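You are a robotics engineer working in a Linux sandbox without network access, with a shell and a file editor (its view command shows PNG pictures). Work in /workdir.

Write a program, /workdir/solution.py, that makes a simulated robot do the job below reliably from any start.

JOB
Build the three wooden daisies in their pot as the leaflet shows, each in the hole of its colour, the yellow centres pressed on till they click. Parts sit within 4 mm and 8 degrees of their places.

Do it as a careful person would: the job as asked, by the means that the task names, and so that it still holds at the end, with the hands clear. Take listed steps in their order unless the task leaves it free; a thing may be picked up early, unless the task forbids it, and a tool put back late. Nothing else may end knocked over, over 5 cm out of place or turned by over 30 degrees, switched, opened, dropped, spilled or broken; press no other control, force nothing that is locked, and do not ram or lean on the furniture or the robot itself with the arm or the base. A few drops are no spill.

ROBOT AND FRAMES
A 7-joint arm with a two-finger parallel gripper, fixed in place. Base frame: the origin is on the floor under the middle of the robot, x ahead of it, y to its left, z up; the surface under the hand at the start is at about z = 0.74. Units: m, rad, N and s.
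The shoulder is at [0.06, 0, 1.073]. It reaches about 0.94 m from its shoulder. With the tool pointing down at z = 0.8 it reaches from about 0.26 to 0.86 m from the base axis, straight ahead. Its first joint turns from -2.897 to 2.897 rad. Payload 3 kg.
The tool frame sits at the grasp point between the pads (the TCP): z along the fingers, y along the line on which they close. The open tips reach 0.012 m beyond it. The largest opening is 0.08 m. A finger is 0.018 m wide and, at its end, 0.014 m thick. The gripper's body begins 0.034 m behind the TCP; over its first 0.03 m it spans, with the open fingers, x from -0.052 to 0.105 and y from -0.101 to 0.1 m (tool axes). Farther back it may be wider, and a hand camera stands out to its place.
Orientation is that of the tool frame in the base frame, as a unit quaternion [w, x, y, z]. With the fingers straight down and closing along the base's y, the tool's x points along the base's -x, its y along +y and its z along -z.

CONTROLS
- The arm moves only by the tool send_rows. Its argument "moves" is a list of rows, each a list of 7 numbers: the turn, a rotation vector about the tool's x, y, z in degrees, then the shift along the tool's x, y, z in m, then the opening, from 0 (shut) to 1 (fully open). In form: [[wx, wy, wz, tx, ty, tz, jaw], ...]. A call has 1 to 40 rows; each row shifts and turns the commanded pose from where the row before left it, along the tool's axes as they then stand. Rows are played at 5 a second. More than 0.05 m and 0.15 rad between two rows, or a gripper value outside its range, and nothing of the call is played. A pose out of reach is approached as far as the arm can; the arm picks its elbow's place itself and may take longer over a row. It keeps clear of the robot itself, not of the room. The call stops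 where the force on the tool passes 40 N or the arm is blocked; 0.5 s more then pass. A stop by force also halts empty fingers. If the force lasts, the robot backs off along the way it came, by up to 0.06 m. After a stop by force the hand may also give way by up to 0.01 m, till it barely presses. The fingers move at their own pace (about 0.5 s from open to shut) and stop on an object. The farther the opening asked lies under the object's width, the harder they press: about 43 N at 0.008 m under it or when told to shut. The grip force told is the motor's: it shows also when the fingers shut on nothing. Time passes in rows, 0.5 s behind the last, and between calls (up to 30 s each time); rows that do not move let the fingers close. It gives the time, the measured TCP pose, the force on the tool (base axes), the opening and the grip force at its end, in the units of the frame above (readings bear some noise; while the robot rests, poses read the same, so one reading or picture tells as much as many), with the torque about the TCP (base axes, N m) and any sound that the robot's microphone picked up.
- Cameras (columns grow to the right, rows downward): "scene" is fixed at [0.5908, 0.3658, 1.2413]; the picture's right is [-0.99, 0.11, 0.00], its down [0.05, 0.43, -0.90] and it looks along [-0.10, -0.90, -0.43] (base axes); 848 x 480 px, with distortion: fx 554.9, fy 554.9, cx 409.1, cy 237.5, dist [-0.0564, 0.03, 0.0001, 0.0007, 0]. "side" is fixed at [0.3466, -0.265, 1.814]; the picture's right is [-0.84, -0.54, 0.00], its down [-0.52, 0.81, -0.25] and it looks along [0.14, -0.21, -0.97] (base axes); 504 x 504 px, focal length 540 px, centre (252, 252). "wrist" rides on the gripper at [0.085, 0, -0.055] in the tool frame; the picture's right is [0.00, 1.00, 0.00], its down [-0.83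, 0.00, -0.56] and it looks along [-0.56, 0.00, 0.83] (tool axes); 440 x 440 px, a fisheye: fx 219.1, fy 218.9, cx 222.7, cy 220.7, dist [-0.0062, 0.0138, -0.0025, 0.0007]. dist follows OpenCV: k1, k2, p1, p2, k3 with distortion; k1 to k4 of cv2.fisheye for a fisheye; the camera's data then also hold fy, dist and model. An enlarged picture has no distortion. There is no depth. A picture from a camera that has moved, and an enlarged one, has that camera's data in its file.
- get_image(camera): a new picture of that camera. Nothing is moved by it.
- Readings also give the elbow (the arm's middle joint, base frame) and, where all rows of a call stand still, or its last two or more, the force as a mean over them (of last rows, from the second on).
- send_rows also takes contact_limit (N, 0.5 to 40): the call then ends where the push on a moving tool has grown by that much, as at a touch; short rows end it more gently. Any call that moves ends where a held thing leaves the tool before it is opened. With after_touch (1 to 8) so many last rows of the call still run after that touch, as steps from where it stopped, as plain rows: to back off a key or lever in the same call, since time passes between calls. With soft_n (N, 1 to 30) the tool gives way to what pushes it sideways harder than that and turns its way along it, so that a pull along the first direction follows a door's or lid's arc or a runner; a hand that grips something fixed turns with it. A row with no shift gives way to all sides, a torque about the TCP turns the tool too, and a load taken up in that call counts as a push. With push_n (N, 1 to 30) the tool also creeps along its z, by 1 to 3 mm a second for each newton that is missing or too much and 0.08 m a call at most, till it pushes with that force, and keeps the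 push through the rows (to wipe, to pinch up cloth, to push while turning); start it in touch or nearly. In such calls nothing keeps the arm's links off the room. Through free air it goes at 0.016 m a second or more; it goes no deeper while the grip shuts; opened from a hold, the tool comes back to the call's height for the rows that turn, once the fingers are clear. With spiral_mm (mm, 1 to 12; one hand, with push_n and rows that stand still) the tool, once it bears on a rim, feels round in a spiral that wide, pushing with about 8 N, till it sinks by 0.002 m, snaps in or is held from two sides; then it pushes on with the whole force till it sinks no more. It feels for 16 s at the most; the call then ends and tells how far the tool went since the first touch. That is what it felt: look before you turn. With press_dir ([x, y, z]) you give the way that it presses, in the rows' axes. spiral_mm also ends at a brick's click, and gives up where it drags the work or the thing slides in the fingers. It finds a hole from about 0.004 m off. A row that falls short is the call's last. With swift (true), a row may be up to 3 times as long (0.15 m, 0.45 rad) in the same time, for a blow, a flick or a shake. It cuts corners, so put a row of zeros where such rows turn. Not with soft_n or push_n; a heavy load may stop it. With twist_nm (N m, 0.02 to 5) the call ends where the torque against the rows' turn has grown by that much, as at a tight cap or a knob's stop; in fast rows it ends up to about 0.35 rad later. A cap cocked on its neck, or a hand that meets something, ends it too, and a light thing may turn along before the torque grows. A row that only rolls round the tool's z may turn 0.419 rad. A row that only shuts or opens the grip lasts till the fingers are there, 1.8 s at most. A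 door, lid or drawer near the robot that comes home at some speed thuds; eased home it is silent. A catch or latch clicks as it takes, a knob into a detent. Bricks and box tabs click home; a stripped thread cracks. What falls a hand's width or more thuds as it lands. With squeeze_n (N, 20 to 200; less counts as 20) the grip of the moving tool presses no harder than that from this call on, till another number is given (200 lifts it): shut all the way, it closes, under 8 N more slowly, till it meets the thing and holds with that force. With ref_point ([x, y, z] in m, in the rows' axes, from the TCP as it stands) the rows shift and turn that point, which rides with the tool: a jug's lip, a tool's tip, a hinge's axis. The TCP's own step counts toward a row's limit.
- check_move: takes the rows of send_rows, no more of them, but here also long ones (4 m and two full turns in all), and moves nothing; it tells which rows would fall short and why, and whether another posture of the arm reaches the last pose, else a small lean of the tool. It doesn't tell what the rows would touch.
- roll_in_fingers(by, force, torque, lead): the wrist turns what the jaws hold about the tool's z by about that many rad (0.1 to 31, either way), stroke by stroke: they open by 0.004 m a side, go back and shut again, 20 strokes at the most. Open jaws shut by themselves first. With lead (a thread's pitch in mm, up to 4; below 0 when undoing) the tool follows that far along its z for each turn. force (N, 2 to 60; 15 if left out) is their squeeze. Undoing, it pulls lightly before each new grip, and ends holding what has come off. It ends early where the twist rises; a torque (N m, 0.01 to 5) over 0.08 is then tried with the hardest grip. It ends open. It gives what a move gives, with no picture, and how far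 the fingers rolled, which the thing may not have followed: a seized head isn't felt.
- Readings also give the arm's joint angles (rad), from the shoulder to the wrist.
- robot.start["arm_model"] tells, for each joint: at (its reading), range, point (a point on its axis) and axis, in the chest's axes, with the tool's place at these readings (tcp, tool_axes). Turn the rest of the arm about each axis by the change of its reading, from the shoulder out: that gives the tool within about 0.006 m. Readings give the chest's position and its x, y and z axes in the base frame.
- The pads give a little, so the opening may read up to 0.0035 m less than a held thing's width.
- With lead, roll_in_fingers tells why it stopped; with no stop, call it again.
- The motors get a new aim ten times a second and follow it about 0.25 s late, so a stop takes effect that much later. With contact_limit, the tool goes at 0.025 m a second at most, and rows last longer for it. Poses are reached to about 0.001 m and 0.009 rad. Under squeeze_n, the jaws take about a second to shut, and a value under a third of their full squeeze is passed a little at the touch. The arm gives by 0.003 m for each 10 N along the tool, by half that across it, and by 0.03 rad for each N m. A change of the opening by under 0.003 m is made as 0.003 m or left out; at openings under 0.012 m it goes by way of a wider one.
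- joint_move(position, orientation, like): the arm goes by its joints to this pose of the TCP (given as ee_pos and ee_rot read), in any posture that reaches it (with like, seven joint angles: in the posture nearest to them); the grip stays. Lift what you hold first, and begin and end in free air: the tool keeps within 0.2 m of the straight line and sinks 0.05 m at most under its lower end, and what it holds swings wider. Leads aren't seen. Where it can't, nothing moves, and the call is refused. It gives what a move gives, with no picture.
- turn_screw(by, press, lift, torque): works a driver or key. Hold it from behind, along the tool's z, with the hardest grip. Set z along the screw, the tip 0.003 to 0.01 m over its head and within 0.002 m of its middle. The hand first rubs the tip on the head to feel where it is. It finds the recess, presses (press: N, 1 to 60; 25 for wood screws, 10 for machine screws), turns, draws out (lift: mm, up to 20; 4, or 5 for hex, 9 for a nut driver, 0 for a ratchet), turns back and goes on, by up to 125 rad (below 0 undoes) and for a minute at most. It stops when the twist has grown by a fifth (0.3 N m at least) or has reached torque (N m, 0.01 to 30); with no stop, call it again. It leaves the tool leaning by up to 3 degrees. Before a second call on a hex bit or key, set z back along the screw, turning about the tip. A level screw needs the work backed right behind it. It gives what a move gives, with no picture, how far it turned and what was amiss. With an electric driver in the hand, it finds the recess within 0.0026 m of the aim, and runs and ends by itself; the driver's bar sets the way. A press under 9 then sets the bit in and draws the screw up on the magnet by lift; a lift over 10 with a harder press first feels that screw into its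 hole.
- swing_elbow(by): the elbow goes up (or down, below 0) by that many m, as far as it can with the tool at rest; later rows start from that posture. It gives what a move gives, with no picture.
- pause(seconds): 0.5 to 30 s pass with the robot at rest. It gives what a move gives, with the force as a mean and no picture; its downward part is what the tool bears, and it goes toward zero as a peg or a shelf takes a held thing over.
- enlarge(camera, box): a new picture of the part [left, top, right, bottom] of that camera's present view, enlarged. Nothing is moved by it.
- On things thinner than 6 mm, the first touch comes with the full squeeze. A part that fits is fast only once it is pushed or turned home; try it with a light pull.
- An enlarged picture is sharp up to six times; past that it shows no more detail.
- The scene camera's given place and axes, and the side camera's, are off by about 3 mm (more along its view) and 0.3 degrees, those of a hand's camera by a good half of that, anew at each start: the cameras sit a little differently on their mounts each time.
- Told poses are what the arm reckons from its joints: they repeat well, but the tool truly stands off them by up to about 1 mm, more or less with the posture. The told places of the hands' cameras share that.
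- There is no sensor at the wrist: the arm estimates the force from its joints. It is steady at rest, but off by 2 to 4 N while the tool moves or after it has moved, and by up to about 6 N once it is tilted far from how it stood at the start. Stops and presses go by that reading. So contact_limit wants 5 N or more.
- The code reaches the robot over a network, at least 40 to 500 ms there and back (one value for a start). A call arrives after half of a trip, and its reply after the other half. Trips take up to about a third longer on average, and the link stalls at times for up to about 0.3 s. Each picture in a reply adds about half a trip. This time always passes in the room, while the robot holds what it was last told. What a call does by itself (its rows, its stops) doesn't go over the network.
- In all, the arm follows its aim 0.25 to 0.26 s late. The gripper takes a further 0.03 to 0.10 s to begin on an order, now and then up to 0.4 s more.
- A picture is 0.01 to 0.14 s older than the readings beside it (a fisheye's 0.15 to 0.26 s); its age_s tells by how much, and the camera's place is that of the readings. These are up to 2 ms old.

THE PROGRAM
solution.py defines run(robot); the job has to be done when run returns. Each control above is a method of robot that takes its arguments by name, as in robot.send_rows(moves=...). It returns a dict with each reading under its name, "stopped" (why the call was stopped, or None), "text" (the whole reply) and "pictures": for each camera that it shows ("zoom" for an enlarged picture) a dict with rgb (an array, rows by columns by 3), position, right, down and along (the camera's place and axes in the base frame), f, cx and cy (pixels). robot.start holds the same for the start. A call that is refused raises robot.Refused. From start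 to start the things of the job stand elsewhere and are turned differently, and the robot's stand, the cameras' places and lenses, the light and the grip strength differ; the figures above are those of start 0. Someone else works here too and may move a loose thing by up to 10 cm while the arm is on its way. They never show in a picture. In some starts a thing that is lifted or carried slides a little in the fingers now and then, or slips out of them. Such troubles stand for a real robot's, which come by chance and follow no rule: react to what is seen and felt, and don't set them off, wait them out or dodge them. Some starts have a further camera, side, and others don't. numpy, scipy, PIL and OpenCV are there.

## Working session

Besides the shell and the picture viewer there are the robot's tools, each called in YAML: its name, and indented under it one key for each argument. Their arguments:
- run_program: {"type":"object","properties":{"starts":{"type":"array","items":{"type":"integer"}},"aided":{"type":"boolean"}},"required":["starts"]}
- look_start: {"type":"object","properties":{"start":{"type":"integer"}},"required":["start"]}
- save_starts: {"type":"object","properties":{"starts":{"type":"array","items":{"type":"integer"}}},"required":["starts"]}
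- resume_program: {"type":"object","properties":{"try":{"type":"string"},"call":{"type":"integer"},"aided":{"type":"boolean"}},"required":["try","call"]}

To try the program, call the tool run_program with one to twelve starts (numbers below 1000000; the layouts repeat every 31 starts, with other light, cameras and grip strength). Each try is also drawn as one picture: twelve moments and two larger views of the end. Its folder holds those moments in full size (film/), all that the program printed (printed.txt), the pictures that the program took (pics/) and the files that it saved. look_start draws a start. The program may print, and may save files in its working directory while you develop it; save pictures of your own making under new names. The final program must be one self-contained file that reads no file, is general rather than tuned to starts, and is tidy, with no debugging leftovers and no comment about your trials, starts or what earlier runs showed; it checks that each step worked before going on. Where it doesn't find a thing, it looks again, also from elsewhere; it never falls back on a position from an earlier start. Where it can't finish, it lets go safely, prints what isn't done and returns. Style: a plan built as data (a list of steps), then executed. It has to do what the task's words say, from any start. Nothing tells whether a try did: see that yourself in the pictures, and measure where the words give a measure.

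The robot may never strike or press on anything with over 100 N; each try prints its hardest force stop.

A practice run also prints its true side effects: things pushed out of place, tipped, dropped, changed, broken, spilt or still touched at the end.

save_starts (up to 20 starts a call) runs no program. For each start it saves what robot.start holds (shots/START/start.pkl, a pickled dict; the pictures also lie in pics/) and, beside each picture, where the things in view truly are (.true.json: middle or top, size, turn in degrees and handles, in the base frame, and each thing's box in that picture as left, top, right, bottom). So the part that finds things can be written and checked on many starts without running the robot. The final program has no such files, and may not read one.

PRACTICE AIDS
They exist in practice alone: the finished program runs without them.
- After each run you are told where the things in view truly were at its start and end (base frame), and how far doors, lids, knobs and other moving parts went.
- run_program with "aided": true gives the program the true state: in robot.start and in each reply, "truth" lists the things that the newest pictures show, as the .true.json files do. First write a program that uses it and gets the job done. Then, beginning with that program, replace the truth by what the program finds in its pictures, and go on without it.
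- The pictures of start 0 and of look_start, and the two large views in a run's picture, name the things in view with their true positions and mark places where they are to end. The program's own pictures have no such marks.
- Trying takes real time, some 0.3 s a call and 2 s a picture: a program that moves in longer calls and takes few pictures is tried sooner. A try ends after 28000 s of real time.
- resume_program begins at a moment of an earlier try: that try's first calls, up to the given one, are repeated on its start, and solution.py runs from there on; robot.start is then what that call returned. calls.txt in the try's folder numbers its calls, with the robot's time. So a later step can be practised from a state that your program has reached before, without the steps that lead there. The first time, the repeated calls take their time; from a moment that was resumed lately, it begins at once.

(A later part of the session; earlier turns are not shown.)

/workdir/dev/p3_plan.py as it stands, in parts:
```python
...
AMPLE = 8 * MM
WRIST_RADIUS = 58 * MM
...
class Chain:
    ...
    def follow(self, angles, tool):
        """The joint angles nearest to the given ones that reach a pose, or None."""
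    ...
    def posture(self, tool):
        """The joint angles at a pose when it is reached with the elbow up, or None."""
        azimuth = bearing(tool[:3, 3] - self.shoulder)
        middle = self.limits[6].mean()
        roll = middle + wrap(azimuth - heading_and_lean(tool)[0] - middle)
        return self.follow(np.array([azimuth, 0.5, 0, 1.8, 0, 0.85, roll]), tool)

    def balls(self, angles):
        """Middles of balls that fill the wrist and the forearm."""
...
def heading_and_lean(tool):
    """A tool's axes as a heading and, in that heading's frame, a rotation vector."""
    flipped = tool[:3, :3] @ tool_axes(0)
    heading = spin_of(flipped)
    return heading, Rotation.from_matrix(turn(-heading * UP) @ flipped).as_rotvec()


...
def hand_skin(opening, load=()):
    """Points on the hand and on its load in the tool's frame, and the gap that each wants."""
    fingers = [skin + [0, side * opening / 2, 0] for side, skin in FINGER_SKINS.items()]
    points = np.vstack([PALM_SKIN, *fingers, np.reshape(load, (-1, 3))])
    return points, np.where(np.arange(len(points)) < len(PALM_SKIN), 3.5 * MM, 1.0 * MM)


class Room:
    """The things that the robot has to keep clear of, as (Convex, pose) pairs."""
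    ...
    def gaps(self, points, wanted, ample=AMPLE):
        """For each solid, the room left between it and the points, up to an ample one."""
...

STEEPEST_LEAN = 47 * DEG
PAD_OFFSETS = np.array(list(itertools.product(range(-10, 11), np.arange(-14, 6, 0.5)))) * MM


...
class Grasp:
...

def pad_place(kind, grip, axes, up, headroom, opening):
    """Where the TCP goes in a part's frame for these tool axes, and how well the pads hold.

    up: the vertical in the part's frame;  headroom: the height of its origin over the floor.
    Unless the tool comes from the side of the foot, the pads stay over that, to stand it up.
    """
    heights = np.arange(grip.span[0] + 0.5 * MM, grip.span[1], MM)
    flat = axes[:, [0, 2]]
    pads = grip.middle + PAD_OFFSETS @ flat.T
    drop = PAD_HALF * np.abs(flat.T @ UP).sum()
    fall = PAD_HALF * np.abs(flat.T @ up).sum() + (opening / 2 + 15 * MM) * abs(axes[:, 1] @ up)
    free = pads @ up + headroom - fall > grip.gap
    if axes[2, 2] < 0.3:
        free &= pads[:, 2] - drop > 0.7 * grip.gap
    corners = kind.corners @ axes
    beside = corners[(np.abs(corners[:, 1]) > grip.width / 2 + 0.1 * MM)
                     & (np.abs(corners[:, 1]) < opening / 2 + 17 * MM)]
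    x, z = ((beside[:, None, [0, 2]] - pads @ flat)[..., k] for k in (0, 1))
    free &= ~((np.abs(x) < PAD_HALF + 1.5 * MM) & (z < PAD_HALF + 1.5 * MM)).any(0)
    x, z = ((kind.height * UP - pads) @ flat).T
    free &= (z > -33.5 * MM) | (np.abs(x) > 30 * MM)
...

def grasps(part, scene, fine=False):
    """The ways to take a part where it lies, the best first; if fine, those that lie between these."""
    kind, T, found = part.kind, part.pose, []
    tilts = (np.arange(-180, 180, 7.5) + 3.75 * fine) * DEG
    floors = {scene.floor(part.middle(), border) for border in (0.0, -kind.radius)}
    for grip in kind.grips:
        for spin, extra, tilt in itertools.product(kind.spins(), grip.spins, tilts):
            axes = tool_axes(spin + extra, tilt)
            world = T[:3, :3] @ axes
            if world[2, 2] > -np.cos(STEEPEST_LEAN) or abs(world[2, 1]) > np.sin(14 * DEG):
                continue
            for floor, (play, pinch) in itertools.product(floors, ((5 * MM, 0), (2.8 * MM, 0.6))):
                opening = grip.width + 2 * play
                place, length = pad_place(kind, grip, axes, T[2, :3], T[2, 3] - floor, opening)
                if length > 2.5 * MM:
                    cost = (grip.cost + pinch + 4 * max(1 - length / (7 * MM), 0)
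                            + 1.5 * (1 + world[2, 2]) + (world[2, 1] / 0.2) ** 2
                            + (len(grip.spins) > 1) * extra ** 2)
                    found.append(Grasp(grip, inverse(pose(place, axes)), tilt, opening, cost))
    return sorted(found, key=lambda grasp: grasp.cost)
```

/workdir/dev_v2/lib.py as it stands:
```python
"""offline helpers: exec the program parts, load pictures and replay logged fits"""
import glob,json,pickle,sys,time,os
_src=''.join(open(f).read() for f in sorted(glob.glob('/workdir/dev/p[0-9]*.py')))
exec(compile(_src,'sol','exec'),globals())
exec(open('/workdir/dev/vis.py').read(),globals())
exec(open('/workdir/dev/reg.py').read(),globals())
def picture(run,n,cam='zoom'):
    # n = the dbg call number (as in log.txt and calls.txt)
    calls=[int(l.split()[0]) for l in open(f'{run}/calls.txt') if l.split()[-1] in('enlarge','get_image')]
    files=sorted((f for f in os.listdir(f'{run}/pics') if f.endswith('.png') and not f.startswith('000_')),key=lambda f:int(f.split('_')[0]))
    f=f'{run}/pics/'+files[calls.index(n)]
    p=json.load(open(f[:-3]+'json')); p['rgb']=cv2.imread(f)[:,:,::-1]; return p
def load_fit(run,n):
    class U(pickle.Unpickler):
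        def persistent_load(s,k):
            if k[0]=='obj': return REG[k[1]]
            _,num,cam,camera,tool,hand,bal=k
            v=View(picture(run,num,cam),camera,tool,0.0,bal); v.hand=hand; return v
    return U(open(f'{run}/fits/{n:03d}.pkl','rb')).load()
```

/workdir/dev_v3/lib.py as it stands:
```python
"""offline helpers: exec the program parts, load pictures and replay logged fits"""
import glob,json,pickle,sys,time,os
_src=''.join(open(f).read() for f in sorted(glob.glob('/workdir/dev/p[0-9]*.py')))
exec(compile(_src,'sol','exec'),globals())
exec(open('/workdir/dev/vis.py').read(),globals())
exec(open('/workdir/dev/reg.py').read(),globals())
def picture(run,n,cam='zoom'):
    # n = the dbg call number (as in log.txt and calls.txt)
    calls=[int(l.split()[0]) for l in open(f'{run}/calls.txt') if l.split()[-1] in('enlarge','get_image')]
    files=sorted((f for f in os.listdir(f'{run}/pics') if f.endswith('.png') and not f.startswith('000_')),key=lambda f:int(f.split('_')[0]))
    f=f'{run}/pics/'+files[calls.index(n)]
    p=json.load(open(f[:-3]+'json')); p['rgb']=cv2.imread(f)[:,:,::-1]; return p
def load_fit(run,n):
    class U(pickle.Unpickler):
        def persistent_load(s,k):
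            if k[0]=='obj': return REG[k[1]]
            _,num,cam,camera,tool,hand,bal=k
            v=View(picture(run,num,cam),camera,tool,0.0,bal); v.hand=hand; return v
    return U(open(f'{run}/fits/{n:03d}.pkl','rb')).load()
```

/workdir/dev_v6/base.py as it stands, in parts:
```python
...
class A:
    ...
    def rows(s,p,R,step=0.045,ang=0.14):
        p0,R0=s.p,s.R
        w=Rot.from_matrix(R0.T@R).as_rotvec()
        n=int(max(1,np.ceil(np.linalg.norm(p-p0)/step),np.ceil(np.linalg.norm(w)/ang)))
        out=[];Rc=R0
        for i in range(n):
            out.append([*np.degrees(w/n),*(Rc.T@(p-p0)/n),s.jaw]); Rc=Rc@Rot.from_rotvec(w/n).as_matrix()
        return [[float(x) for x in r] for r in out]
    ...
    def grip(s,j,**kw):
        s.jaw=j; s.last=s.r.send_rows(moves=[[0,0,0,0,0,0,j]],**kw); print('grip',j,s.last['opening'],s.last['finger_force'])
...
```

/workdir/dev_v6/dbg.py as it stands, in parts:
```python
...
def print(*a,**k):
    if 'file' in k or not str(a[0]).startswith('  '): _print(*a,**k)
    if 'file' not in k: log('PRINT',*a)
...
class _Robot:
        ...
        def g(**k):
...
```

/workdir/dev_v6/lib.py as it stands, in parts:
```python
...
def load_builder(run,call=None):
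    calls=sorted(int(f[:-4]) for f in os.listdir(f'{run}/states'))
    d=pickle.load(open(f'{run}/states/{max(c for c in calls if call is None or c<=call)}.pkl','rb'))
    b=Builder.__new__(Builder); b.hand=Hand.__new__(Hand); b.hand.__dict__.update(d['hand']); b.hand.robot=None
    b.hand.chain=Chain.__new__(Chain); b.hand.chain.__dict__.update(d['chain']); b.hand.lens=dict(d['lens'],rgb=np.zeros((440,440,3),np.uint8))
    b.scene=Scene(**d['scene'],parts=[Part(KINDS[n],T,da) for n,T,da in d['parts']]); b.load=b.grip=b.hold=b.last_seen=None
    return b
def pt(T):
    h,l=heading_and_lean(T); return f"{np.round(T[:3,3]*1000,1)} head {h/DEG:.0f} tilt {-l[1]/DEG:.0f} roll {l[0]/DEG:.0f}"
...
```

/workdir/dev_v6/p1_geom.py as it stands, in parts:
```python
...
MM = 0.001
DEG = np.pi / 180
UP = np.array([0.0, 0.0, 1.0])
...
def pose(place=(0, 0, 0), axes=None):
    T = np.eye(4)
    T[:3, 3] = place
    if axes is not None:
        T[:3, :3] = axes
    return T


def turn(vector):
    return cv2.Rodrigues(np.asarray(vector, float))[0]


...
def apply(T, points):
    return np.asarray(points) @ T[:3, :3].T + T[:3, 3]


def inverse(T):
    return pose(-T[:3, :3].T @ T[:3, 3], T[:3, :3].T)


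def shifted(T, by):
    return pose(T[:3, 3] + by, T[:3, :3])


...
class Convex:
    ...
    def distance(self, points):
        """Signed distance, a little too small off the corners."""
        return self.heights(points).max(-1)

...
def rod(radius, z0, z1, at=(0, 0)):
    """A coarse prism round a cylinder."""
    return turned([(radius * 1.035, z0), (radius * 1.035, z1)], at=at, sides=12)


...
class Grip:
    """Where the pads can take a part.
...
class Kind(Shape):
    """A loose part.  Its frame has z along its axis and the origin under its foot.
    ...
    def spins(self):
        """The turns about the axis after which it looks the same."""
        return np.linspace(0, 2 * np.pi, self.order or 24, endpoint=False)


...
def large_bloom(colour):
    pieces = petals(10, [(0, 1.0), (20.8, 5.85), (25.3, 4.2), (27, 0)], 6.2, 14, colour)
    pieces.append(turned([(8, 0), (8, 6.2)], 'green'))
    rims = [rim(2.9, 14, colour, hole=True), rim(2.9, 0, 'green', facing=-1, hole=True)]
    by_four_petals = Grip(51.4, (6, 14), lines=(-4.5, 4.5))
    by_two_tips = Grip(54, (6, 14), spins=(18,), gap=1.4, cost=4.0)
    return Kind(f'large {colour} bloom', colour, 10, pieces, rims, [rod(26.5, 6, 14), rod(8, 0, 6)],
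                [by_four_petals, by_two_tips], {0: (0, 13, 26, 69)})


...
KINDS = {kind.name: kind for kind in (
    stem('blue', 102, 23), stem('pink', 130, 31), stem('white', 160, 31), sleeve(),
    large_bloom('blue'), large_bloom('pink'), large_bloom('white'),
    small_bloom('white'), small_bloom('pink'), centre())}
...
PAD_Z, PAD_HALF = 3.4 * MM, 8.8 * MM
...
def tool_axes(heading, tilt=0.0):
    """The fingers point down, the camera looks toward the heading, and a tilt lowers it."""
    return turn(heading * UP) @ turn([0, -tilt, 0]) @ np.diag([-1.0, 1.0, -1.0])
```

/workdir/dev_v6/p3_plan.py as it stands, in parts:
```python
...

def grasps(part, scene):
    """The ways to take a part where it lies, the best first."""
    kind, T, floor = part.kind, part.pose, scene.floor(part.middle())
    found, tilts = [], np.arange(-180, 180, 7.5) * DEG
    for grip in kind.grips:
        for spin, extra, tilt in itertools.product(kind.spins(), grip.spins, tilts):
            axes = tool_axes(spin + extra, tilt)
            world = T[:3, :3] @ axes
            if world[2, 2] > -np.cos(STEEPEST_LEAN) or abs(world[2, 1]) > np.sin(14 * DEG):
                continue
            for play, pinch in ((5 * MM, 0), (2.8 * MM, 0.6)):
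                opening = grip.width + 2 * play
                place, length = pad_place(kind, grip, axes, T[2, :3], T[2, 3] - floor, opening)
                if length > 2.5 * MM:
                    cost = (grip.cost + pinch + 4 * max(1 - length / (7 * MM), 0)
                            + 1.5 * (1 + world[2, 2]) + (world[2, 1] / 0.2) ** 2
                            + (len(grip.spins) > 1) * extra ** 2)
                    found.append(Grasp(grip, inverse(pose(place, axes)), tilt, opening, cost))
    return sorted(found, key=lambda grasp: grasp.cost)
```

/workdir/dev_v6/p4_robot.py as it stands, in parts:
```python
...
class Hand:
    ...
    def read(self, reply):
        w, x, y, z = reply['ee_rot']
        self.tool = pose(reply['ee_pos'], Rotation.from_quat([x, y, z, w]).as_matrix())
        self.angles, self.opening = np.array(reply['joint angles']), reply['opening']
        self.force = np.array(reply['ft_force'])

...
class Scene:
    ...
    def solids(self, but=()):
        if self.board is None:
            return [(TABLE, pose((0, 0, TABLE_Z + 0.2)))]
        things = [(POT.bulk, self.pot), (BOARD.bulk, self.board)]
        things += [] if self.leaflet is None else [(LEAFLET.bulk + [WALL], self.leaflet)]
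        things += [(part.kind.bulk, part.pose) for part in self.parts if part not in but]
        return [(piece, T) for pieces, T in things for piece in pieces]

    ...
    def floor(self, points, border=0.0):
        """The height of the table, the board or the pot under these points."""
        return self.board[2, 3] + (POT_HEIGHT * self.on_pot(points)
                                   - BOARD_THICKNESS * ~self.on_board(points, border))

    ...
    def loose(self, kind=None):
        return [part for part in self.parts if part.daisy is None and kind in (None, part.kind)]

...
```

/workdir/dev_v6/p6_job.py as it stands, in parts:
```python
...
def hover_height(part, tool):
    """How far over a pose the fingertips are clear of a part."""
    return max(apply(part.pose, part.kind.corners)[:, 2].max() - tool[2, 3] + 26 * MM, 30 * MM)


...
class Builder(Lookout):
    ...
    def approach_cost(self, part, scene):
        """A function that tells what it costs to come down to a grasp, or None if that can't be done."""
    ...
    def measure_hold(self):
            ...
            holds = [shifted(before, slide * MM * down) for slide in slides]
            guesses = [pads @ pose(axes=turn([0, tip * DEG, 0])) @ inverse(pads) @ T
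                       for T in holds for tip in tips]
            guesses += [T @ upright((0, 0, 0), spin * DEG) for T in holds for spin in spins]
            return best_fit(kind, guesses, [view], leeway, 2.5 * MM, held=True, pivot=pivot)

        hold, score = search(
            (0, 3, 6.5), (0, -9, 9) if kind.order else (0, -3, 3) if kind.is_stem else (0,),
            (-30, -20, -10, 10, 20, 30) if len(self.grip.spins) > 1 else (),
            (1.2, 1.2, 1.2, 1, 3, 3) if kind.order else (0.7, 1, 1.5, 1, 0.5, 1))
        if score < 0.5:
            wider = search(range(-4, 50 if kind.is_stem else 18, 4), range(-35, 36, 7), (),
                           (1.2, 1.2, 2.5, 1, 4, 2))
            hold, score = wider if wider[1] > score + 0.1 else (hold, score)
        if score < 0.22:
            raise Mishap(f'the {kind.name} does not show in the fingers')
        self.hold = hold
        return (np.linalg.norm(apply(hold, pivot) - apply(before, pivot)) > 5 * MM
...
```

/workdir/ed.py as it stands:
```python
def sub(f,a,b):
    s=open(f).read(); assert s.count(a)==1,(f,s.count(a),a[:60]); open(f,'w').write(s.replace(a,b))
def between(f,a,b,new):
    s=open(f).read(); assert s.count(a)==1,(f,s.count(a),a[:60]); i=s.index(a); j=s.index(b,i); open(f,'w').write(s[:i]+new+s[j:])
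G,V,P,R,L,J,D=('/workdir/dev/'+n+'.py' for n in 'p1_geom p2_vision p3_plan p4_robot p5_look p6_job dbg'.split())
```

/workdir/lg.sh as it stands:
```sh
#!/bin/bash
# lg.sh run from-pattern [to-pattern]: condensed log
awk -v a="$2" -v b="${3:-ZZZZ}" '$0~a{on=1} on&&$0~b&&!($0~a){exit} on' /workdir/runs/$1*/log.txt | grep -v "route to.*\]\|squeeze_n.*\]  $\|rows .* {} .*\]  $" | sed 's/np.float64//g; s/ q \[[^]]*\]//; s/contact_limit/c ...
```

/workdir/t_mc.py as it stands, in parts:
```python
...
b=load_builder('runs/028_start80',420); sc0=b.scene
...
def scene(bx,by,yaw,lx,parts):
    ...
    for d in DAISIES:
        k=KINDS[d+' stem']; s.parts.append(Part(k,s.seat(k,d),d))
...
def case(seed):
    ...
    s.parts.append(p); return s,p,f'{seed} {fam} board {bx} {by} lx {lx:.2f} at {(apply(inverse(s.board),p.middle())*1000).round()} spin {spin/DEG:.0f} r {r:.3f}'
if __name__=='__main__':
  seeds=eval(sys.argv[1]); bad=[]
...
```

```bash
cd /workdir && cat > t_mc3.py <<'EOF'
exec(open('t_mc.py').read().split("if __name__")[0])
BAD=[1, 12, 14, 18, 20, 25, 26, 28, 30, 34, 37, 41,51, 52, 59, 62, 69, 76, 77, 78, 80, 83, 86, 88, 90, 95, 96]
pads=pose(PAD_Z*UP)
for seed in BAD[int(sys.argv[1])::2]:
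    s,p,txt=case(seed); b.scene=s; ap=b.approach_cost(p,s)
    g0=grasps(p,s); g1=grasps(p,s,True); res=[]
    ok=lambda gs:sum(ap(g) is not None for g in gs)
    res+=[ok(g0),ok(g1)]
    for v in ([0,0,7],[0,0,-7],[7,0,0],[-7,0,0]):
        S=pads@pose(axes=turn(np.array(v)*DEG))@inverse(pads)
        res.append(ok([replace(g,hold=S@g.hold) for g in g0+g1 if g.opening-g.grip.width>.008 and (p.pose@inverse(g.hold))[2,2]>-.93]))
    print(txt,res,flush=True)
EOF
export OMP_NUM_THREADS=1 OPENBLAS_NUM_THREADS=1; (python3 t_mc3.py 0 > /tmp/a.txt &  python3 t_mc3.py 1 > /tmp/b.txt; wait); sort -n /tmp/a.txt /tmp/b.txt
```

```text
1 B board 0.65 -0.08 lx 0.07 at [336. 177.   3.] spin 148 r 0.872 [0, 4, 0, 0, 0, 1]
12 B board 0.7 0.07 lx -0.01 at [288. 177.   3.] spin 335 r 0.846 [1, 7, 2, 1, 1, 4]
14 C board 0.65 -0.08 lx -0.09 at [366. 182.  -1.] spin 233 r 0.892 [0, 0, 0, 0, 0, 0]
18 C board 0.7 -0.03 lx 0.03 at [323. 180.  -1.] spin 208 r 0.893 [0, 0, 0, 0, 0, 0]
20 B board 0.4 -0.52 lx 0.02 at [267. 177.   3.] spin 199 r 0.879 [0, 0, 0, 0, 0, 0]
25 C board 0.7 -0.03 lx 0.02 at [291. 182.  -1.] spin 285 r 0.882 [0, 0, 0, 0, 0, 0]
26 B board 0.65 -0.08 lx -0.05 at [363. 177.   3.] spin 24 r 0.886 [0, 0, 0, 0, 0, 0]
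28 C board 0.7 -0.03 lx -0.09 at [302. 180.  -1.] spin 347 r 0.885 [0, 0, 0, 0, 0, 0]
30 C board 0.7 0.07 lx 0.08 at [324. 184.  -1.] spin 141 r 0.863 [0, 0, 0, 0, 1, 0]
34 C board 0.7 0.07 lx 0.08 at [331. 186.  -1.] spin 325 r 0.866 [0, 0, 1, 0, 0, 0]
37 C board 0.7 -0.03 lx -0.02 at [288. 181.  -1.] spin 10 r 0.881 [0, 0, 0, 0, 0, 0]
41 C board 0.7 0.02 lx 0.02 at [348. 184.  -1.] spin 122 r 0.887 [0, 0, 0, 0, 0, 0]
51 C board 0.7 -0.08 lx -0.05 at [261. 182.  -1.] spin 20 r 0.889 [0, 0, 0, 0, 0, 0]
52 B board 0.7 -0.08 lx -0.02 at [257. 177.   3.] spin 276 r 0.884 [0, 0, 0, 0, 0, 0]
59 C board 0.65 -0.08 lx 0.07 at [307. 180.  -1.] spin 42 r 0.862 [2, 2, 1, 2, 0, 1]
62 C board 0.7 0.07 lx -0.01 at [350. 185.  -1.] spin 300 r 0.871 [0, 2, 0, 0, 0, 1]
69 C board 0.7 0.12 lx 0.04 at [364. 179.  -1.] spin 347 r 0.855 [0, 0, 0, 0, 0, 0]
76 C board 0.7 0.12 lx 0.10 at [364. 180.  -1.] spin 246 r 0.855 [4, 4, 2, 1, 5, 1]
77 B board 0.7 0.07 lx 0.06 at [307. 177.   3.] spin 33 r 0.851 [6, 10, 3, 1, 3, 0]
78 C board 0.65 -0.08 lx -0.00 at [324. 185.  -1.] spin 227 r 0.874 [0, 0, 0, 0, 0, 0]
80 C board 0.7 0.02 lx -0.10 at [343. 183.  -1.] spin 13 r 0.884 [0, 0, 0, 0, 0, 0]
83 C board 0.7 -0.08 lx -0.07 at [250. 181.  -1.] spin 155 r 0.885 [0, 0, 0, 0, 0, 0]
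86 C board 0.7 0.02 lx -0.06 at [306. 182.  -1.] spin 222 r 0.870 [0, 0, 0, 1, 0, 1]
88 B board 0.7 -0.03 lx 0.04 at [280. 177.   3.] spin 221 r 0.874 [0, 0, 0, 0, 0, 1]
90 B board 0.7 -0.03 lx 0.04 at [314. 177.   3.] spin 187 r 0.886 [0, 0, 0, 0, 0, 2]
95 B board 0.7 0.07 lx -0.07 at [376. 177.   3.] spin 281 r 0.872 [2, 1, 2, 5, 6, 2]
96 C board 0.65 -0.08 lx 0.05 at [326. 183.  -1.] spin 198 r 0.873 [0, 0, 0, 0, 0, 0]
```

```bash
cd /workdir && cat > t_80.py <<'EOF'
exec(open('dev/lib.py').read())
for run,c in (('runs/021_start18',100),('runs/028_start80',420)):
    b=load_builder(run,c)
    s=b.scene; p=s.loose(KINDS['large white bloom'])[0]
    sol=s.solids([p]); others=Room(sol); ch=b.hand.chain; rows=[]; print(run)
    for g in grasps(p,s)+grasps(p,s,True):
        tool=p.pose@inverse(g.hold); rise=hover_height(p,tool)
        low=ch.posture(tool); high=None if low is None else ch.follow(low,shifted(tool,rise*UP))
        if high is None: continue
        spare=np.minimum(ch.spare(low),ch.spare(high))
        if spare.min()<-0.15: continue
        points,wanted=hand_skin(g.opening); gaps=AMPLE
        for h in np.linspace(0,rise,int(rise/0.015)+2): gaps=np.minimum(gaps,others.gaps(apply(tool,points)+h*UP,wanted))
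        i=gaps.argmin(); nm=[k for k,v in globals().items() if v is sol[i][0]]
        W=apply(tool,points); d=sol[i][0].distance(apply(inverse(sol[i][1]),W))-wanted
        bad=max(0,-gaps.min()*1000)+max(0,.04-spare.min())*60+max(0,.15-spare[6])*60
        rows.append((bad,f"  {pt(tool)} rel {g.tilt/DEG:.0f} c{g.cost:.1f} w{g.grip.width*1000:.0f}/{g.opening*1000:.0f} gap {gaps.min()*1000:.1f} {nm} {(points[d.argmin()]*1000).round()} spare q{spare.argmin()+1} {spare.min():.2f} q7 {spare[6]:.2f} approach {b.approach_cost(p,s)(g)}"))
    for _,r in sorted(rows)[:9]: print(r)
print(ch.limits)
EOF
python3 t_80.py
```

```text
runs/021_start18
  [ 337.2 -831.5  759.3] head 119 tilt -42 roll 4 rel -52 c4.5 w54/64 gap -2.9 ['PLATE'] [-9. 32. 12.] spare q7 0.20 q7 0.20 approach None
  [ 337.8 -832.7  759.4] head 119 tilt -34 roll 4 rel -45 c5.0 w54/60 gap -2.9 ['PLATE'] [-9. 45. 12.] spare q4 0.15 q7 0.27 approach None
  [ 336.9 -831.   759. ] head 119 tilt -46 roll 4 rel -56 c4.5 w54/64 gap -3.0 ['PLATE'] [-9. 47. 12.] spare q7 0.17 q7 0.17 approach None
  [ 337.5 -832.2  759.2] head 119 tilt -38 roll 4 rel -49 c4.4 w54/64 gap -3.0 ['PLATE'] [-9. 32. 12.] spare q4 0.23 q7 0.24 approach None
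  [ 336.9 -831.   759. ] head 119 tilt -46 roll 4 rel -56 c5.1 w54/60 gap -3.1 ['PLATE'] [-9. 45. 12.] spare q7 0.17 q7 0.17 approach None
  [ 337.5 -832.2  759.2] head 119 tilt -38 roll 4 rel -49 c5.0 w54/60 gap -3.1 ['PLATE'] [-9. 45. 12.] spare q4 0.23 q7 0.24 approach None
  [ 337.3 -831.8  758.9] head 119 tilt -42 roll 4 rel -52 c5.1 w54/60 gap -3.3 ['PLATE'] [-9. 45. 12.] spare q7 0.20 q7 0.20 approach None
  [ 337.8 -832.7  759.4] head 119 tilt -34 roll 4 rel -45 c4.4 w54/64 gap -3.5 ['PLATE'] [-9. 32. 12.] spare q4 0.15 q7 0.27 approach None
  [ 341.  -833.7  763.1] head 86 tilt -46 roll 10 rel -52 c6.6 w54/60 gap -4.6 ['SHEET'] [ 21. -78. -67.] spare q4 0.04 q7 1.48 approach None
runs/028_start80
  [ 339.1 -831.6  758.9] head 119 tilt -34 roll 4 rel -45 c4.4 w54/64 gap -2.7 ['PLATE'] [-9. 47. 12.] spare q4 0.15 q7 0.28 approach None
  [ 338.5 -830.4  758.8] head 119 tilt -42 roll 4 rel -52 c4.5 w54/64 gap -2.8 ['PLATE'] [-9. 47. 12.] spare q7 0.22 q7 0.22 approach None
  [ 338.2 -829.9  758.5] head 119 tilt -45 roll 4 rel -56 c4.5 w54/64 gap -2.9 ['PLATE'] [-9. 47. 12.] spare q7 0.18 q7 0.18 approach None
  [ 338.9 -831.1  758.7] head 119 tilt -38 roll 4 rel -49 c4.4 w54/64 gap -2.9 ['PLATE'] [-9. 47. 12.] spare q4 0.23 q7 0.25 approach None
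  [ 338.2 -829.9  758.5] head 119 tilt -45 roll 4 rel -56 c5.1 w54/60 gap -3.1 ['PLATE'] [-9. 45. 12.] spare q7 0.18 q7 0.18 approach None
  [ 338.9 -831.1  758.7] head 119 tilt -38 roll 4 rel -49 c5.0 w54/60 gap -3.1 ['PLATE'] [-9. 45. 12.] spare q4 0.23 q7 0.25 approach None
  [ 338.6 -830.7  758.4] head 119 tilt -42 roll 4 rel -52 c5.1 w54/60 gap -3.3 ['PLATE'] [-9. 45. 12.] spare q7 0.22 q7 0.22 approach None
  [ 339.2 -831.8  758.5] head 119 tilt -34 roll 4 rel -45 c5.0 w54/60 gap -3.3 ['PLATE'] [-9. 45. 12.] spare q4 0.14 q7 0.28 approach None
  [ 341.1 -833.3  761.5] head 102 tilt -39 roll 7 rel -49 c3.1 w51/61 gap -4.8 ['SHEET'] [   8. -104.  -55.] spare q4 0.19 q7 0.90 approach None
[[-2.8623  2.8623]
 [-1.7279  1.7279]
 [-2.8623  2.8623]
 [ 0.56    3.0369]
 [-2.8623  2.8623]
 [-0.576   3.1241]
 [-3.6477  2.0769]]
```

```bash
cd /workdir && python3 - <<'EOF'
from ed import *
sub(G,'''    return Kind(f'large {colour} bloom', colour, 10, pieces, rims, [rod(26.5, 6, 14), rod(8, 0, 6)],
                [by_four_petals, by_two_tips], {0: (0, 13, 26, 69)})''','''    askew = Grip(53.3, (6, 14), spins=(-9, 9), lines=(-4.5, 4.5), gap=1.4, cost=6.0)
    return Kind(f'large {colour} bloom', colour, 10, pieces, rims, [rod(26.5, 6, 14), rod(8, 0, 6)],
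                [by_four_petals, by_two_tips, askew], {0: (0, 13, 26, 69)})''')
between(P,"def pad_place(","    if axes[2, 2] < 0.3:",'''def pad_place(part, grip, axes, opening, scene):
    """Where the TCP goes in a part's frame for these tool axes, and how well the pads hold.

    The fingertips keep off the floor.  Unless the tool comes from the side of the part's foot,
    they also stay over that, so that it can be stood up.
    """
    kind, heights = part.kind, np.arange(grip.span[0] + 0.5 * MM, grip.span[1], MM)
    flat = axes[:, [0, 2]]
    pads = grip.middle + PAD_OFFSETS @ flat.T
    drop = PAD_HALF * np.abs(flat.T @ UP).sum()
    lowest = -PAD_HALF * flat @ np.sign(flat.T @ part.pose[2, :3])
    edge = lowest + np.outer([grip.width / 2, opening / 2 + 15 * MM], [1, -1]).reshape(4, 1) * axes[:, 1]
    tips = apply(part.pose, pads[:, None] + edge)
    free = (tips[..., 2] - scene.floor(tips, -3 * MM) > grip.gap).all(1)
''')
between(P,"def grasps(part","    return sorted(found, key=lambda grasp: grasp.cost)",'''def grasps(part, scene):
    """The ways to take a part where it lies, the best first."""
    kind, found, tilts = part.kind, [], np.arange(-180, 180, TILT_STEP) * DEG
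    for grip in kind.grips:
        for spin, extra, tilt in itertools.product(kind.spins(), grip.spins, tilts):
            axes = tool_axes(spin + extra, tilt)
            world = part.pose[:3, :3] @ axes
            if world[2, 2] > -np.cos(STEEPEST_LEAN) or abs(world[2, 1]) > np.sin(14 * DEG):
                continue
            for play, pinch in ((5 * MM, 0), (2.8 * MM, 0.6)):
                opening = grip.width + 2 * play
                place, length = pad_place(part, grip, axes, opening, scene)
                if length > 2.5 * MM:
                    cost = (grip.cost + pinch + 4 * max(1 - length / (7 * MM), 0)
                            + 1.5 * (1 + world[2, 2]) + (world[2, 1] / 0.2) ** 2
                            + (len(grip.spins) > 1) * extra ** 2)
                    found.append(Grasp(grip, inverse(pose(place, axes)), tilt, opening, cost))
''')
sub(P,"STEEPEST_LEAN = 47 * DEG\n","STEEPEST_LEAN = 47 * DEG\nTILT_STEP = 7.5\n")
EOF
sed -i 's/grasps(p,s)+grasps(p,s,True)/grasps(p,s)/' t_80.py; python3 t_80.py
cat > t_mc3.py <<'EOF'
exec(open('t_mc.py').read().split("if __name__")[0])
BAD=[1, 12, 14, 18, 20, 25, 26, 28, 30, 34, 37, 41,51, 52, 59, 62, 69, 76, 77, 78, 80, 83, 86, 88, 90, 95, 96]
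for seed in BAD[int(sys.argv[1])::2]:
    s,p,txt=case(seed); b.scene=s; ap=b.approach_cost(p,s); res=[]
    for TILT_STEP in (7.5,5,3):
        t=time.time(); gs=grasps(p,s); t=time.time()-t; ok=[g for g in gs if ap(g) is not None]
        res.append((len(ok),[round(g.grip.width*1000) for g in ok[:1]],round(t,1)))
    print(txt,res,flush=True)
EOF
export OMP_NUM_THREADS=1 OPENBLAS_NUM_THREADS=1; (python3 t_mc3.py 0 > /tmp/a.txt &  python3 t_mc3.py 1 > /tmp/b.txt; wait); sort -n /tmp/a.txt /tmp/b.txt
```

```text
runs/021_start18
  [ 339.1 -834.7  762.6] head 119 tilt -42 roll 4 rel -52 c5.4 w54/64 gap 0.5 ['PLATE'] [-9. 47. 12.] spare q7 0.21 q7 0.21 approach None
  [ 339.1 -834.7  762.6] head 119 tilt -42 roll 4 rel -52 c6.0 w54/60 gap 0.4 ['PLATE'] [-9. 45. 12.] spare q7 0.21 q7 0.21 approach None
  [ 339.4 -835.2  763.9] head 119 tilt -34 roll 4 rel -45 c5.2 w54/64 gap 0.8 ['PLATE'] [-9. 32. 12.] spare q4 0.12 q7 0.27 approach None
  [ 339.4 -835.2  763.9] head 119 tilt -34 roll 4 rel -45 c5.8 w54/60 gap 0.7 ['PLATE'] [-9. 30. 12.] spare q4 0.12 q7 0.27 approach None
  [ 339.4 -835.2  763.9] head -61 tilt 34 roll -4 rel 45 c5.2 w54/64 gap -3.2 ['PLATE'] [ 95.  13. -48.] spare q4 0.12 q7 2.31 approach None
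  [ 339.4 -835.2  763.9] head -61 tilt 34 roll -4 rel 45 c5.8 w54/60 gap -3.2 ['PLATE'] [ 95.  13. -48.] spare q4 0.12 q7 2.31 approach None
  [ 341.  -833.7  763.1] head 86 tilt -46 roll 10 rel -52 c6.6 w54/60 gap -4.6 ['SHEET'] [ 21. -78. -67.] spare q4 0.04 q7 1.48 approach None
  [ 341.1 -833.3  763.5] head 86 tilt -46 roll 10 rel -52 c6.0 w54/64 gap -4.7 ['SHEET'] [-21. -91. -73.] spare q4 0.05 q7 1.48 approach None
  [ 339.1 -834.7  762.6] head -61 tilt 42 roll -4 rel 52 c5.4 w54/64 gap -9.1 ['TABLE'] [ 95.  13. -48.] spare q4 0.25 q7 2.37 approach None
runs/028_start80
  [ 339.7 -832.3  762.2] head 119 tilt -42 roll 4 rel -52 c4.7 w54/64 gap 0.6 ['PLATE'] [-9. 47. 12.] spare q7 0.22 q7 0.22 approach None
  [ 339.7 -832.3  762.2] head 119 tilt -42 roll 4 rel -52 c5.3 w54/60 gap 0.5 ['PLATE'] [-9. 45. 12.] spare q7 0.22 q7 0.22 approach None
  [ 341.1 -834.9  762.1] head 119 tilt -34 roll 4 rel -45 c5.2 w54/64 gap 0.5 ['PLATE'] [-9. 47. 12.] spare q4 0.07 q7 0.28 approach None
  [ 341.1 -834.9  762.1] head 119 tilt -34 roll 4 rel -45 c5.8 w54/60 gap 0.4 ['PLATE'] [-9. 45. 12.] spare q4 0.07 q7 0.28 approach None
  [ 341.1 -834.9  762.1] head -61 tilt 34 roll -4 rel 45 c5.2 w54/64 gap -3.9 ['PLATE'] [ 95.  13. -48.] spare q4 0.07 q7 2.30 approach None
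  [ 341.1 -834.9  762.1] head -61 tilt 34 roll -4 rel 45 c5.8 w54/60 gap -3.9 ['PLATE'] [ 95.  13. -48.] spare q4 0.07 q7 2.30 approach None
  [ 342.4 -832.3  763. ] head 86 tilt -45 roll 10 rel -52 c6.0 w54/64 gap -4.8 ['SHEET'] [  21. -104. -100.] spare q4 0.04 q7 1.48 approach None
  [ 342.3 -832.6  762.6] head 86 tilt -45 roll 10 rel -52 c6.6 w54/60 gap -4.8 ['SHEET'] [-21. -97. -87.] spare q4 0.03 q7 1.48 approach None
  [ 339.7 -832.3  762.2] head -61 tilt 42 roll -4 rel 52 c4.7 w54/64 gap -8.5 ['TABLE'] [ 95.  13. -48.] spare q4 0.27 q7 2.36 approach None
[[-2.8623  2.8623]
 [-1.7279  1.7279]
 [-2.8623  2.8623]
 [ 0.56    3.0369]
 [-2.8623  2.8623]
 [-0.576   3.1241]
 [-3.6477  2.0769]]
1 B board 0.65 -0.08 lx 0.07 at [336. 177.   3.] spin 148 r 0.872 [(0, [], 0.3), (0, [], 0.6), (4, [51], 0.9)]
12 B board 0.7 0.07 lx -0.01 at [288. 177.   3.] spin 335 r 0.846 [(24, [51], 0.3), (35, [51], 0.5), (62, [51], 0.9)]
14 C board 0.65 -0.08 lx -0.09 at [366. 182.  -1.] spin 233 r 0.892 [(0, [], 0.8), (0, [], 1.4), (0, [], 2.3)]
18 C board 0.7 -0.03 lx 0.03 at [323. 180.  -1.] spin 208 r 0.893 [(0, [], 0.8), (0, [], 1.6), (0, [], 2.2)]
20 B board 0.4 -0.52 lx 0.02 at [267. 177.   3.] spin 199 r 0.879 [(0, [], 0.3), (0, [], 0.6), (0, [], 1.0)]
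25 C board 0.7 -0.03 lx 0.02 at [291. 182.  -1.] spin 285 r 0.882 [(1, [53], 1.1), (0, [], 1.3), (3, [53], 2.4)]
26 B board 0.65 -0.08 lx -0.05 at [363. 177.   3.] spin 24 r 0.886 [(2, [53], 0.4), (4, [53], 0.5), (6, [53], 0.9)]
28 C board 0.7 -0.03 lx -0.09 at [302. 180.  -1.] spin 347 r 0.885 [(0, [], 0.8), (0, [], 1.3), (1, [54], 2.2)]
30 C board 0.7 0.07 lx 0.08 at [324. 184.  -1.] spin 141 r 0.863 [(1, [53], 0.8), (0, [], 1.3), (0, [], 2.6)]
34 C board 0.7 0.07 lx 0.08 at [331. 186.  -1.] spin 325 r 0.866 [(0, [], 1.2), (0, [], 1.3), (1, [51], 2.1)]
37 C board 0.7 -0.03 lx -0.02 at [288. 181.  -1.] spin 10 r 0.881 [(0, [], 0.9), (0, [], 1.2), (0, [], 2.3)]
41 C board 0.7 0.02 lx 0.02 at [348. 184.  -1.] spin 122 r 0.887 [(3, [54], 0.9), (5, [54], 1.6), (7, [54], 2.6)]
51 C board 0.7 -0.08 lx -0.05 at [261. 182.  -1.] spin 20 r 0.889 [(0, [], 0.8), (0, [], 1.3), (0, [], 2.5)]
52 B board 0.7 -0.08 lx -0.02 at [257. 177.   3.] spin 276 r 0.884 [(0, [], 0.3), (0, [], 0.5), (0, [], 0.9)]
59 C board 0.65 -0.08 lx 0.07 at [307. 180.  -1.] spin 42 r 0.862 [(0, [], 0.9), (0, [], 2.3), (0, [], 2.4)]
62 C board 0.7 0.07 lx -0.01 at [350. 185.  -1.] spin 300 r 0.871 [(8, [54], 0.9), (16, [51], 1.3), (22, [54], 2.8)]
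69 C board 0.7 0.12 lx 0.04 at [364. 179.  -1.] spin 347 r 0.855 [(11, [51], 2.5), (16, [51], 3.8), (29, [51], 4.1)]
76 C board 0.7 0.12 lx 0.10 at [364. 180.  -1.] spin 246 r 0.855 [(2, [53], 0.8), (6, [54], 1.2), (12, [54], 2.3)]
77 B board 0.7 0.07 lx 0.06 at [307. 177.   3.] spin 33 r 0.851 [(2, [53], 0.5), (6, [51], 0.5), (12, [51], 0.9)]
78 C board 0.65 -0.08 lx -0.00 at [324. 185.  -1.] spin 227 r 0.874 [(5, [54], 2.5), (7, [54], 1.4), (13, [54], 2.5)]
80 C board 0.7 0.02 lx -0.10 at [343. 183.  -1.] spin 13 r 0.884 [(3, [54], 1.4), (6, [54], 1.3), (7, [54], 2.4)]
83 C board 0.7 -0.08 lx -0.07 at [250. 181.  -1.] spin 155 r 0.885 [(0, [], 0.8), (0, [], 1.3), (0, [], 2.5)]
86 C board 0.7 0.02 lx -0.06 at [306. 182.  -1.] spin 222 r 0.870 [(6, [51], 0.8), (13, [51], 1.4), (18, [51], 3.2)]
88 B board 0.7 -0.03 lx 0.04 at [280. 177.   3.] spin 221 r 0.874 [(0, [], 0.3), (0, [], 0.4), (0, [], 0.9)]
90 B board 0.7 -0.03 lx 0.04 at [314. 177.   3.] spin 187 r 0.886 [(2, [53], 0.3), (2, [53], 0.5), (5, [53], 1.1)]
95 B board 0.7 0.07 lx -0.07 at [376. 177.   3.] spin 281 r 0.872 [(4, [53], 0.3), (8, [53], 0.5), (14, [53], 1.0)]
96 C board 0.65 -0.08 lx 0.05 at [326. 183.  -1.] spin 198 r 0.873 [(4, [54], 1.1), (6, [54], 1.4), (12, [54], 2.2)]
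```

```bash
cd /workdir && cat > t_81.py <<'EOF'
exec(open('dev/lib.py').read())
for run,c in (('runs/028_start80',60),('runs/028_start80',420)):
    b=load_builder(run,c)
    s=b.scene; p=s.loose(KINDS['large white bloom'])[0]
    sol=s.solids([p]); others=Room(sol); ch=b.hand.chain; rows=[]; print(run)
    nm=lambda i:[k for k,v in globals().items() if v is sol[i][0]] or (sol[i][0].high*1000).round()
    for g in grasps(p,s):
        tool=p.pose@inverse(g.hold); rise=hover_height(p,tool); h,l=heading_and_lean(tool)
        if not(105<h/DEG<140 and l[1]>30*DEG) or g.opening-g.grip.width<.008: continue
        low=ch.posture(tool); high=None if low is None else ch.follow(low,shifted(tool,rise*UP))
        if high is None: print(pt(tool),'no ik',low is None); continue
        spare=np.minimum(ch.spare(low),ch.spare(high))
        points,wanted=hand_skin(g.opening); gaps=AMPLE
        for h in np.linspace(0,rise,int(rise/0.015)+2): gaps=np.minimum(gaps,others.gaps(apply(tool,points)+h*UP,wanted))
        i=gaps.argmin(); ag=others.gaps(ch.balls(low),WRIST_RADIUS+12*MM,3*AMPLE)
        print(f"  {pt(tool)} c{g.cost:.1f} w{g.grip.width*1000:.0f} gap {gaps.min()*1000:.1f} {nm(i)} q4 {spare[3]:.2f} q7 {spare[6]:.2f} arm {ag.min()*1000:.1f} {nm(ag.argmin())} dq {np.abs(high-low).max():.2f} rise {rise:.3f}",low.round(2))
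EOF
python3 t_81.py
```

```text
runs/028_start80
  [ 338.9 -833.4  757.3] head 135 tilt -41 roll -0 c0.4 w51 gap 1.8 ['TABLE'] q4 0.08 q7 -0.37 arm 24.0 [66. 66.  0.] dq 0.17 rise 0.030 [-1.4   1.52  0.36  0.64  0.21  0.41 -4.02]
[ 339.5 -834.   757.4] head 135 tilt -34 roll -0 no ik True
  [ 339.7 -832.3  762.2] head 119 tilt -42 roll 4 c4.7 w54 gap 0.6 ['PLATE'] q4 0.27 q7 0.22 arm 20.6 [66. 66.  0.] dq 0.11 rise 0.030 [-1.29  1.43  0.1   0.83  0.04  0.16 -3.43]
  [ 341.1 -834.9  762.1] head 119 tilt -34 roll 4 c5.2 w54 gap 0.5 ['PLATE'] q4 0.07 q7 0.28 arm 24.0 [66. 66.  0.] dq 0.18 rise 0.030 [-1.27  1.5   0.04  0.63  0.03  0.42 -3.37]
  [ 339.3 -833.1  757.3] head 127 tilt -41 roll 2 c6.4 w53 gap -0.3 ['PLATE'] q4 0.19 q7 -0.11 arm 24.0 [66. 66.  0.] dq 0.13 rise 0.030 [-1.37  1.47  0.27  0.75  0.12  0.26 -3.76]
  [ 339.8 -833.8  757.4] head 127 tilt -34 roll 2 c6.5 w53 gap 0.1 ['PLATE'] q4 -0.05 q7 0.00 arm 24.0 [66. 66.  0.] dq 0.24 rise 0.030 [-1.31  1.56  0.15  0.51  0.1   0.52 -3.64]
runs/028_start80
  [ 338.9 -833.4  757.3] head 135 tilt -41 roll -0 c0.4 w51 gap 1.8 ['TABLE'] q4 0.08 q7 -0.37 arm 2.5 [27. 27. 14.] dq 0.17 rise 0.030 [-1.4   1.52  0.36  0.64  0.21  0.41 -4.02]
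[ 339.5 -834.   757.4] head 135 tilt -34 roll -0 no ik True
  [ 339.7 -832.3  762.2] head 119 tilt -42 roll 4 c4.7 w54 gap 0.6 ['PLATE'] q4 0.27 q7 0.22 arm -29.1 [27. 27. 14.] dq 0.11 rise 0.030 [-1.29  1.43  0.1   0.83  0.04  0.16 -3.43]
  [ 341.1 -834.9  762.1] head 119 tilt -34 roll 4 c5.2 w54 gap 0.5 ['PLATE'] q4 0.07 q7 0.28 arm -18.8 [27. 27. 14.] dq 0.18 rise 0.030 [-1.27  1.5   0.04  0.63  0.03  0.42 -3.37]
  [ 339.3 -833.1  757.3] head 127 tilt -41 roll 2 c6.4 w53 gap -0.3 ['PLATE'] q4 0.19 q7 -0.11 arm -13.5 [27. 27. 14.] dq 0.13 rise 0.030 [-1.37  1.47  0.27  0.75  0.12  0.26 -3.76]
  [ 339.8 -833.8  757.4] head 127 tilt -34 roll 2 c6.5 w53 gap 0.1 ['PLATE'] q4 -0.05 q7 0.00 arm -11.1 [27. 27. 14.] dq 0.24 rise 0.030 [-1.31  1.56  0.15  0.51  0.1   0.52 -3.64]
```

```bash
cd /workdir && python3 - <<'EOF'
from ed import *
sub(P,"TILT_STEP = 7.5\n","")
sub(P,"np.arange(-180, 180, TILT_STEP)","np.arange(-180, 180, 7.5)")
sub(J,"""            (-30, -20, -10, 10, 20, 30) if len(self.grip.spins) > 1 else (),
""","""            [spin for spin in (-30, -20, -10, 10, 20, 30)
             if len(self.grip.spins) > 1 and abs(spin) < 180 / kind.order],
""")
EOF
W=230 ./lg.sh 028_start77 "SABOTAGE" | head -60
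```

```text
[ 115 c78] SABOTAGE drop blue stem at 15/17 [677.6 59.3 857.1]
[ 121 c80] PRINT mount the blue stem of the blue daisy: the arm stopped on its way: the held thing left the tool
[ 132 c85] fit#47 measure_hold blue stem held n=1 score 0.05 [ 3.65 0.07 75.83] moved [3.86 0.33 3.23] [-2. -2.26 0.02] err [-21.57 -21.02 21.17] (yaw 175.0 tilt 44)
[ 135 c85] fit#48 measure_hold blue stem held n=1 score 0.15 [41.24 -0.94 84.14] moved [78.82 -0.68 27.46] [-43.18 -42.8 0.16] err [-33.58 -34.58 7.73] (yaw 175.0 tilt 44)
[ 135 c85] PRINT mount the blue stem of the blue daisy: the blue stem does not show in the fingers
[ 141 c90] fit#49 measure_hold blue stem held n=1 score 0.06 [-0.37 -0.09 75.47] moved [-0.15 0.17 2.87] [ 0.11 -0.04 0. ] err [-27.27 -6.92 21.78] (yaw 145.0 tilt 44)
[ 144 c90] fit#50 measure_hold blue stem held n=1 score 0.18 [-40.69 -0.91 60.05] moved [-3.11 -0.65 3.37] [ 1.36 0.1 -0.64] err [-17.26 -4.42 27.59] (yaw 145.0 tilt 44)
[ 144 c90] PRINT mount the blue stem of the blue daisy: the blue stem does not show in the fingers
[ 151 c95] fit#51 measure_hold blue stem held n=1 score 0.03 [ 3.76 -0.32 79.1 ] moved [ 3.98 -0.06 6.51] [-2.18 -2.06 0.01] err [-14.85 -26.75 17.88] (yaw -171.0 tilt 45)
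[ 153 c95] fit#52 measure_hold blue stem held n=1 score 0.16 [60.41 -0.26 92.2 ] moved [98. -0. 35.53] [-49.58 -49.01 -0.04] err [-30.2 -52.77 -4.49] (yaw -171.0 tilt 45)
[ 153 c95] PRINT mount the blue stem of the blue daisy: the blue stem does not show in the fingers
[ 160 c100] fit#53 measure_hold blue stem held n=1 score 0.10 [ 3.93 0.47 79.24] moved [4.15 0.73 6.64] [-2.65 -1.71 -0.01] err [-29.66 -0.42 18.55] (yaw 130.0 tilt 44)
[ 162 c100] fit#54 measure_hold blue stem held n=1 score 0.25 [-48.36 -0.45 67.9 ] moved [-10.8 -0.19 11.21] [ 1.52 0.83 -0.35] err [-10.6 -0.45 19.99] (yaw 130.0 tilt 44)
[ 162 c100] PRINT mount the blue stem of the blue daisy: the blue stem has slid in the fingers
[ 165 c101] PRINT mount the blue stem of the blue daisy: there is no free spot for the blue stem
[ 166 c102] PRINT mount the blue stem of the blue daisy: there is no free spot for the blue stem
[ 168 c103] PRINT mount the blue stem of the blue daisy: there is no free spot for the blue stem
[ 169 c104] === STEP put away
[ 169 c104] PRINT put away: there is no free spot for the blue stem
[ 169 c104] PRINT put away: there is no free spot for the blue stem
[ 182 c105] rows 39 {'cl': 6} -> [ 659.3 -116.6 819.7] F [0.1, -0.5, 0.0] open 0.0038 25.0 stopped in row 39: the force on the tool changed by as much as was asked; the commanded pose now lies on the row's line, as far along as th
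[ 184 c107] === STEP withdraw
[ 186 c108] PRINT Not done: mount the blue stem of the blue daisy; mount the pink stem of the pink daisy; mount the white stem of the white daisy; mount the leaf sleeve of the blue daisy; align the leaf sleeve of the blue daisy; m
```

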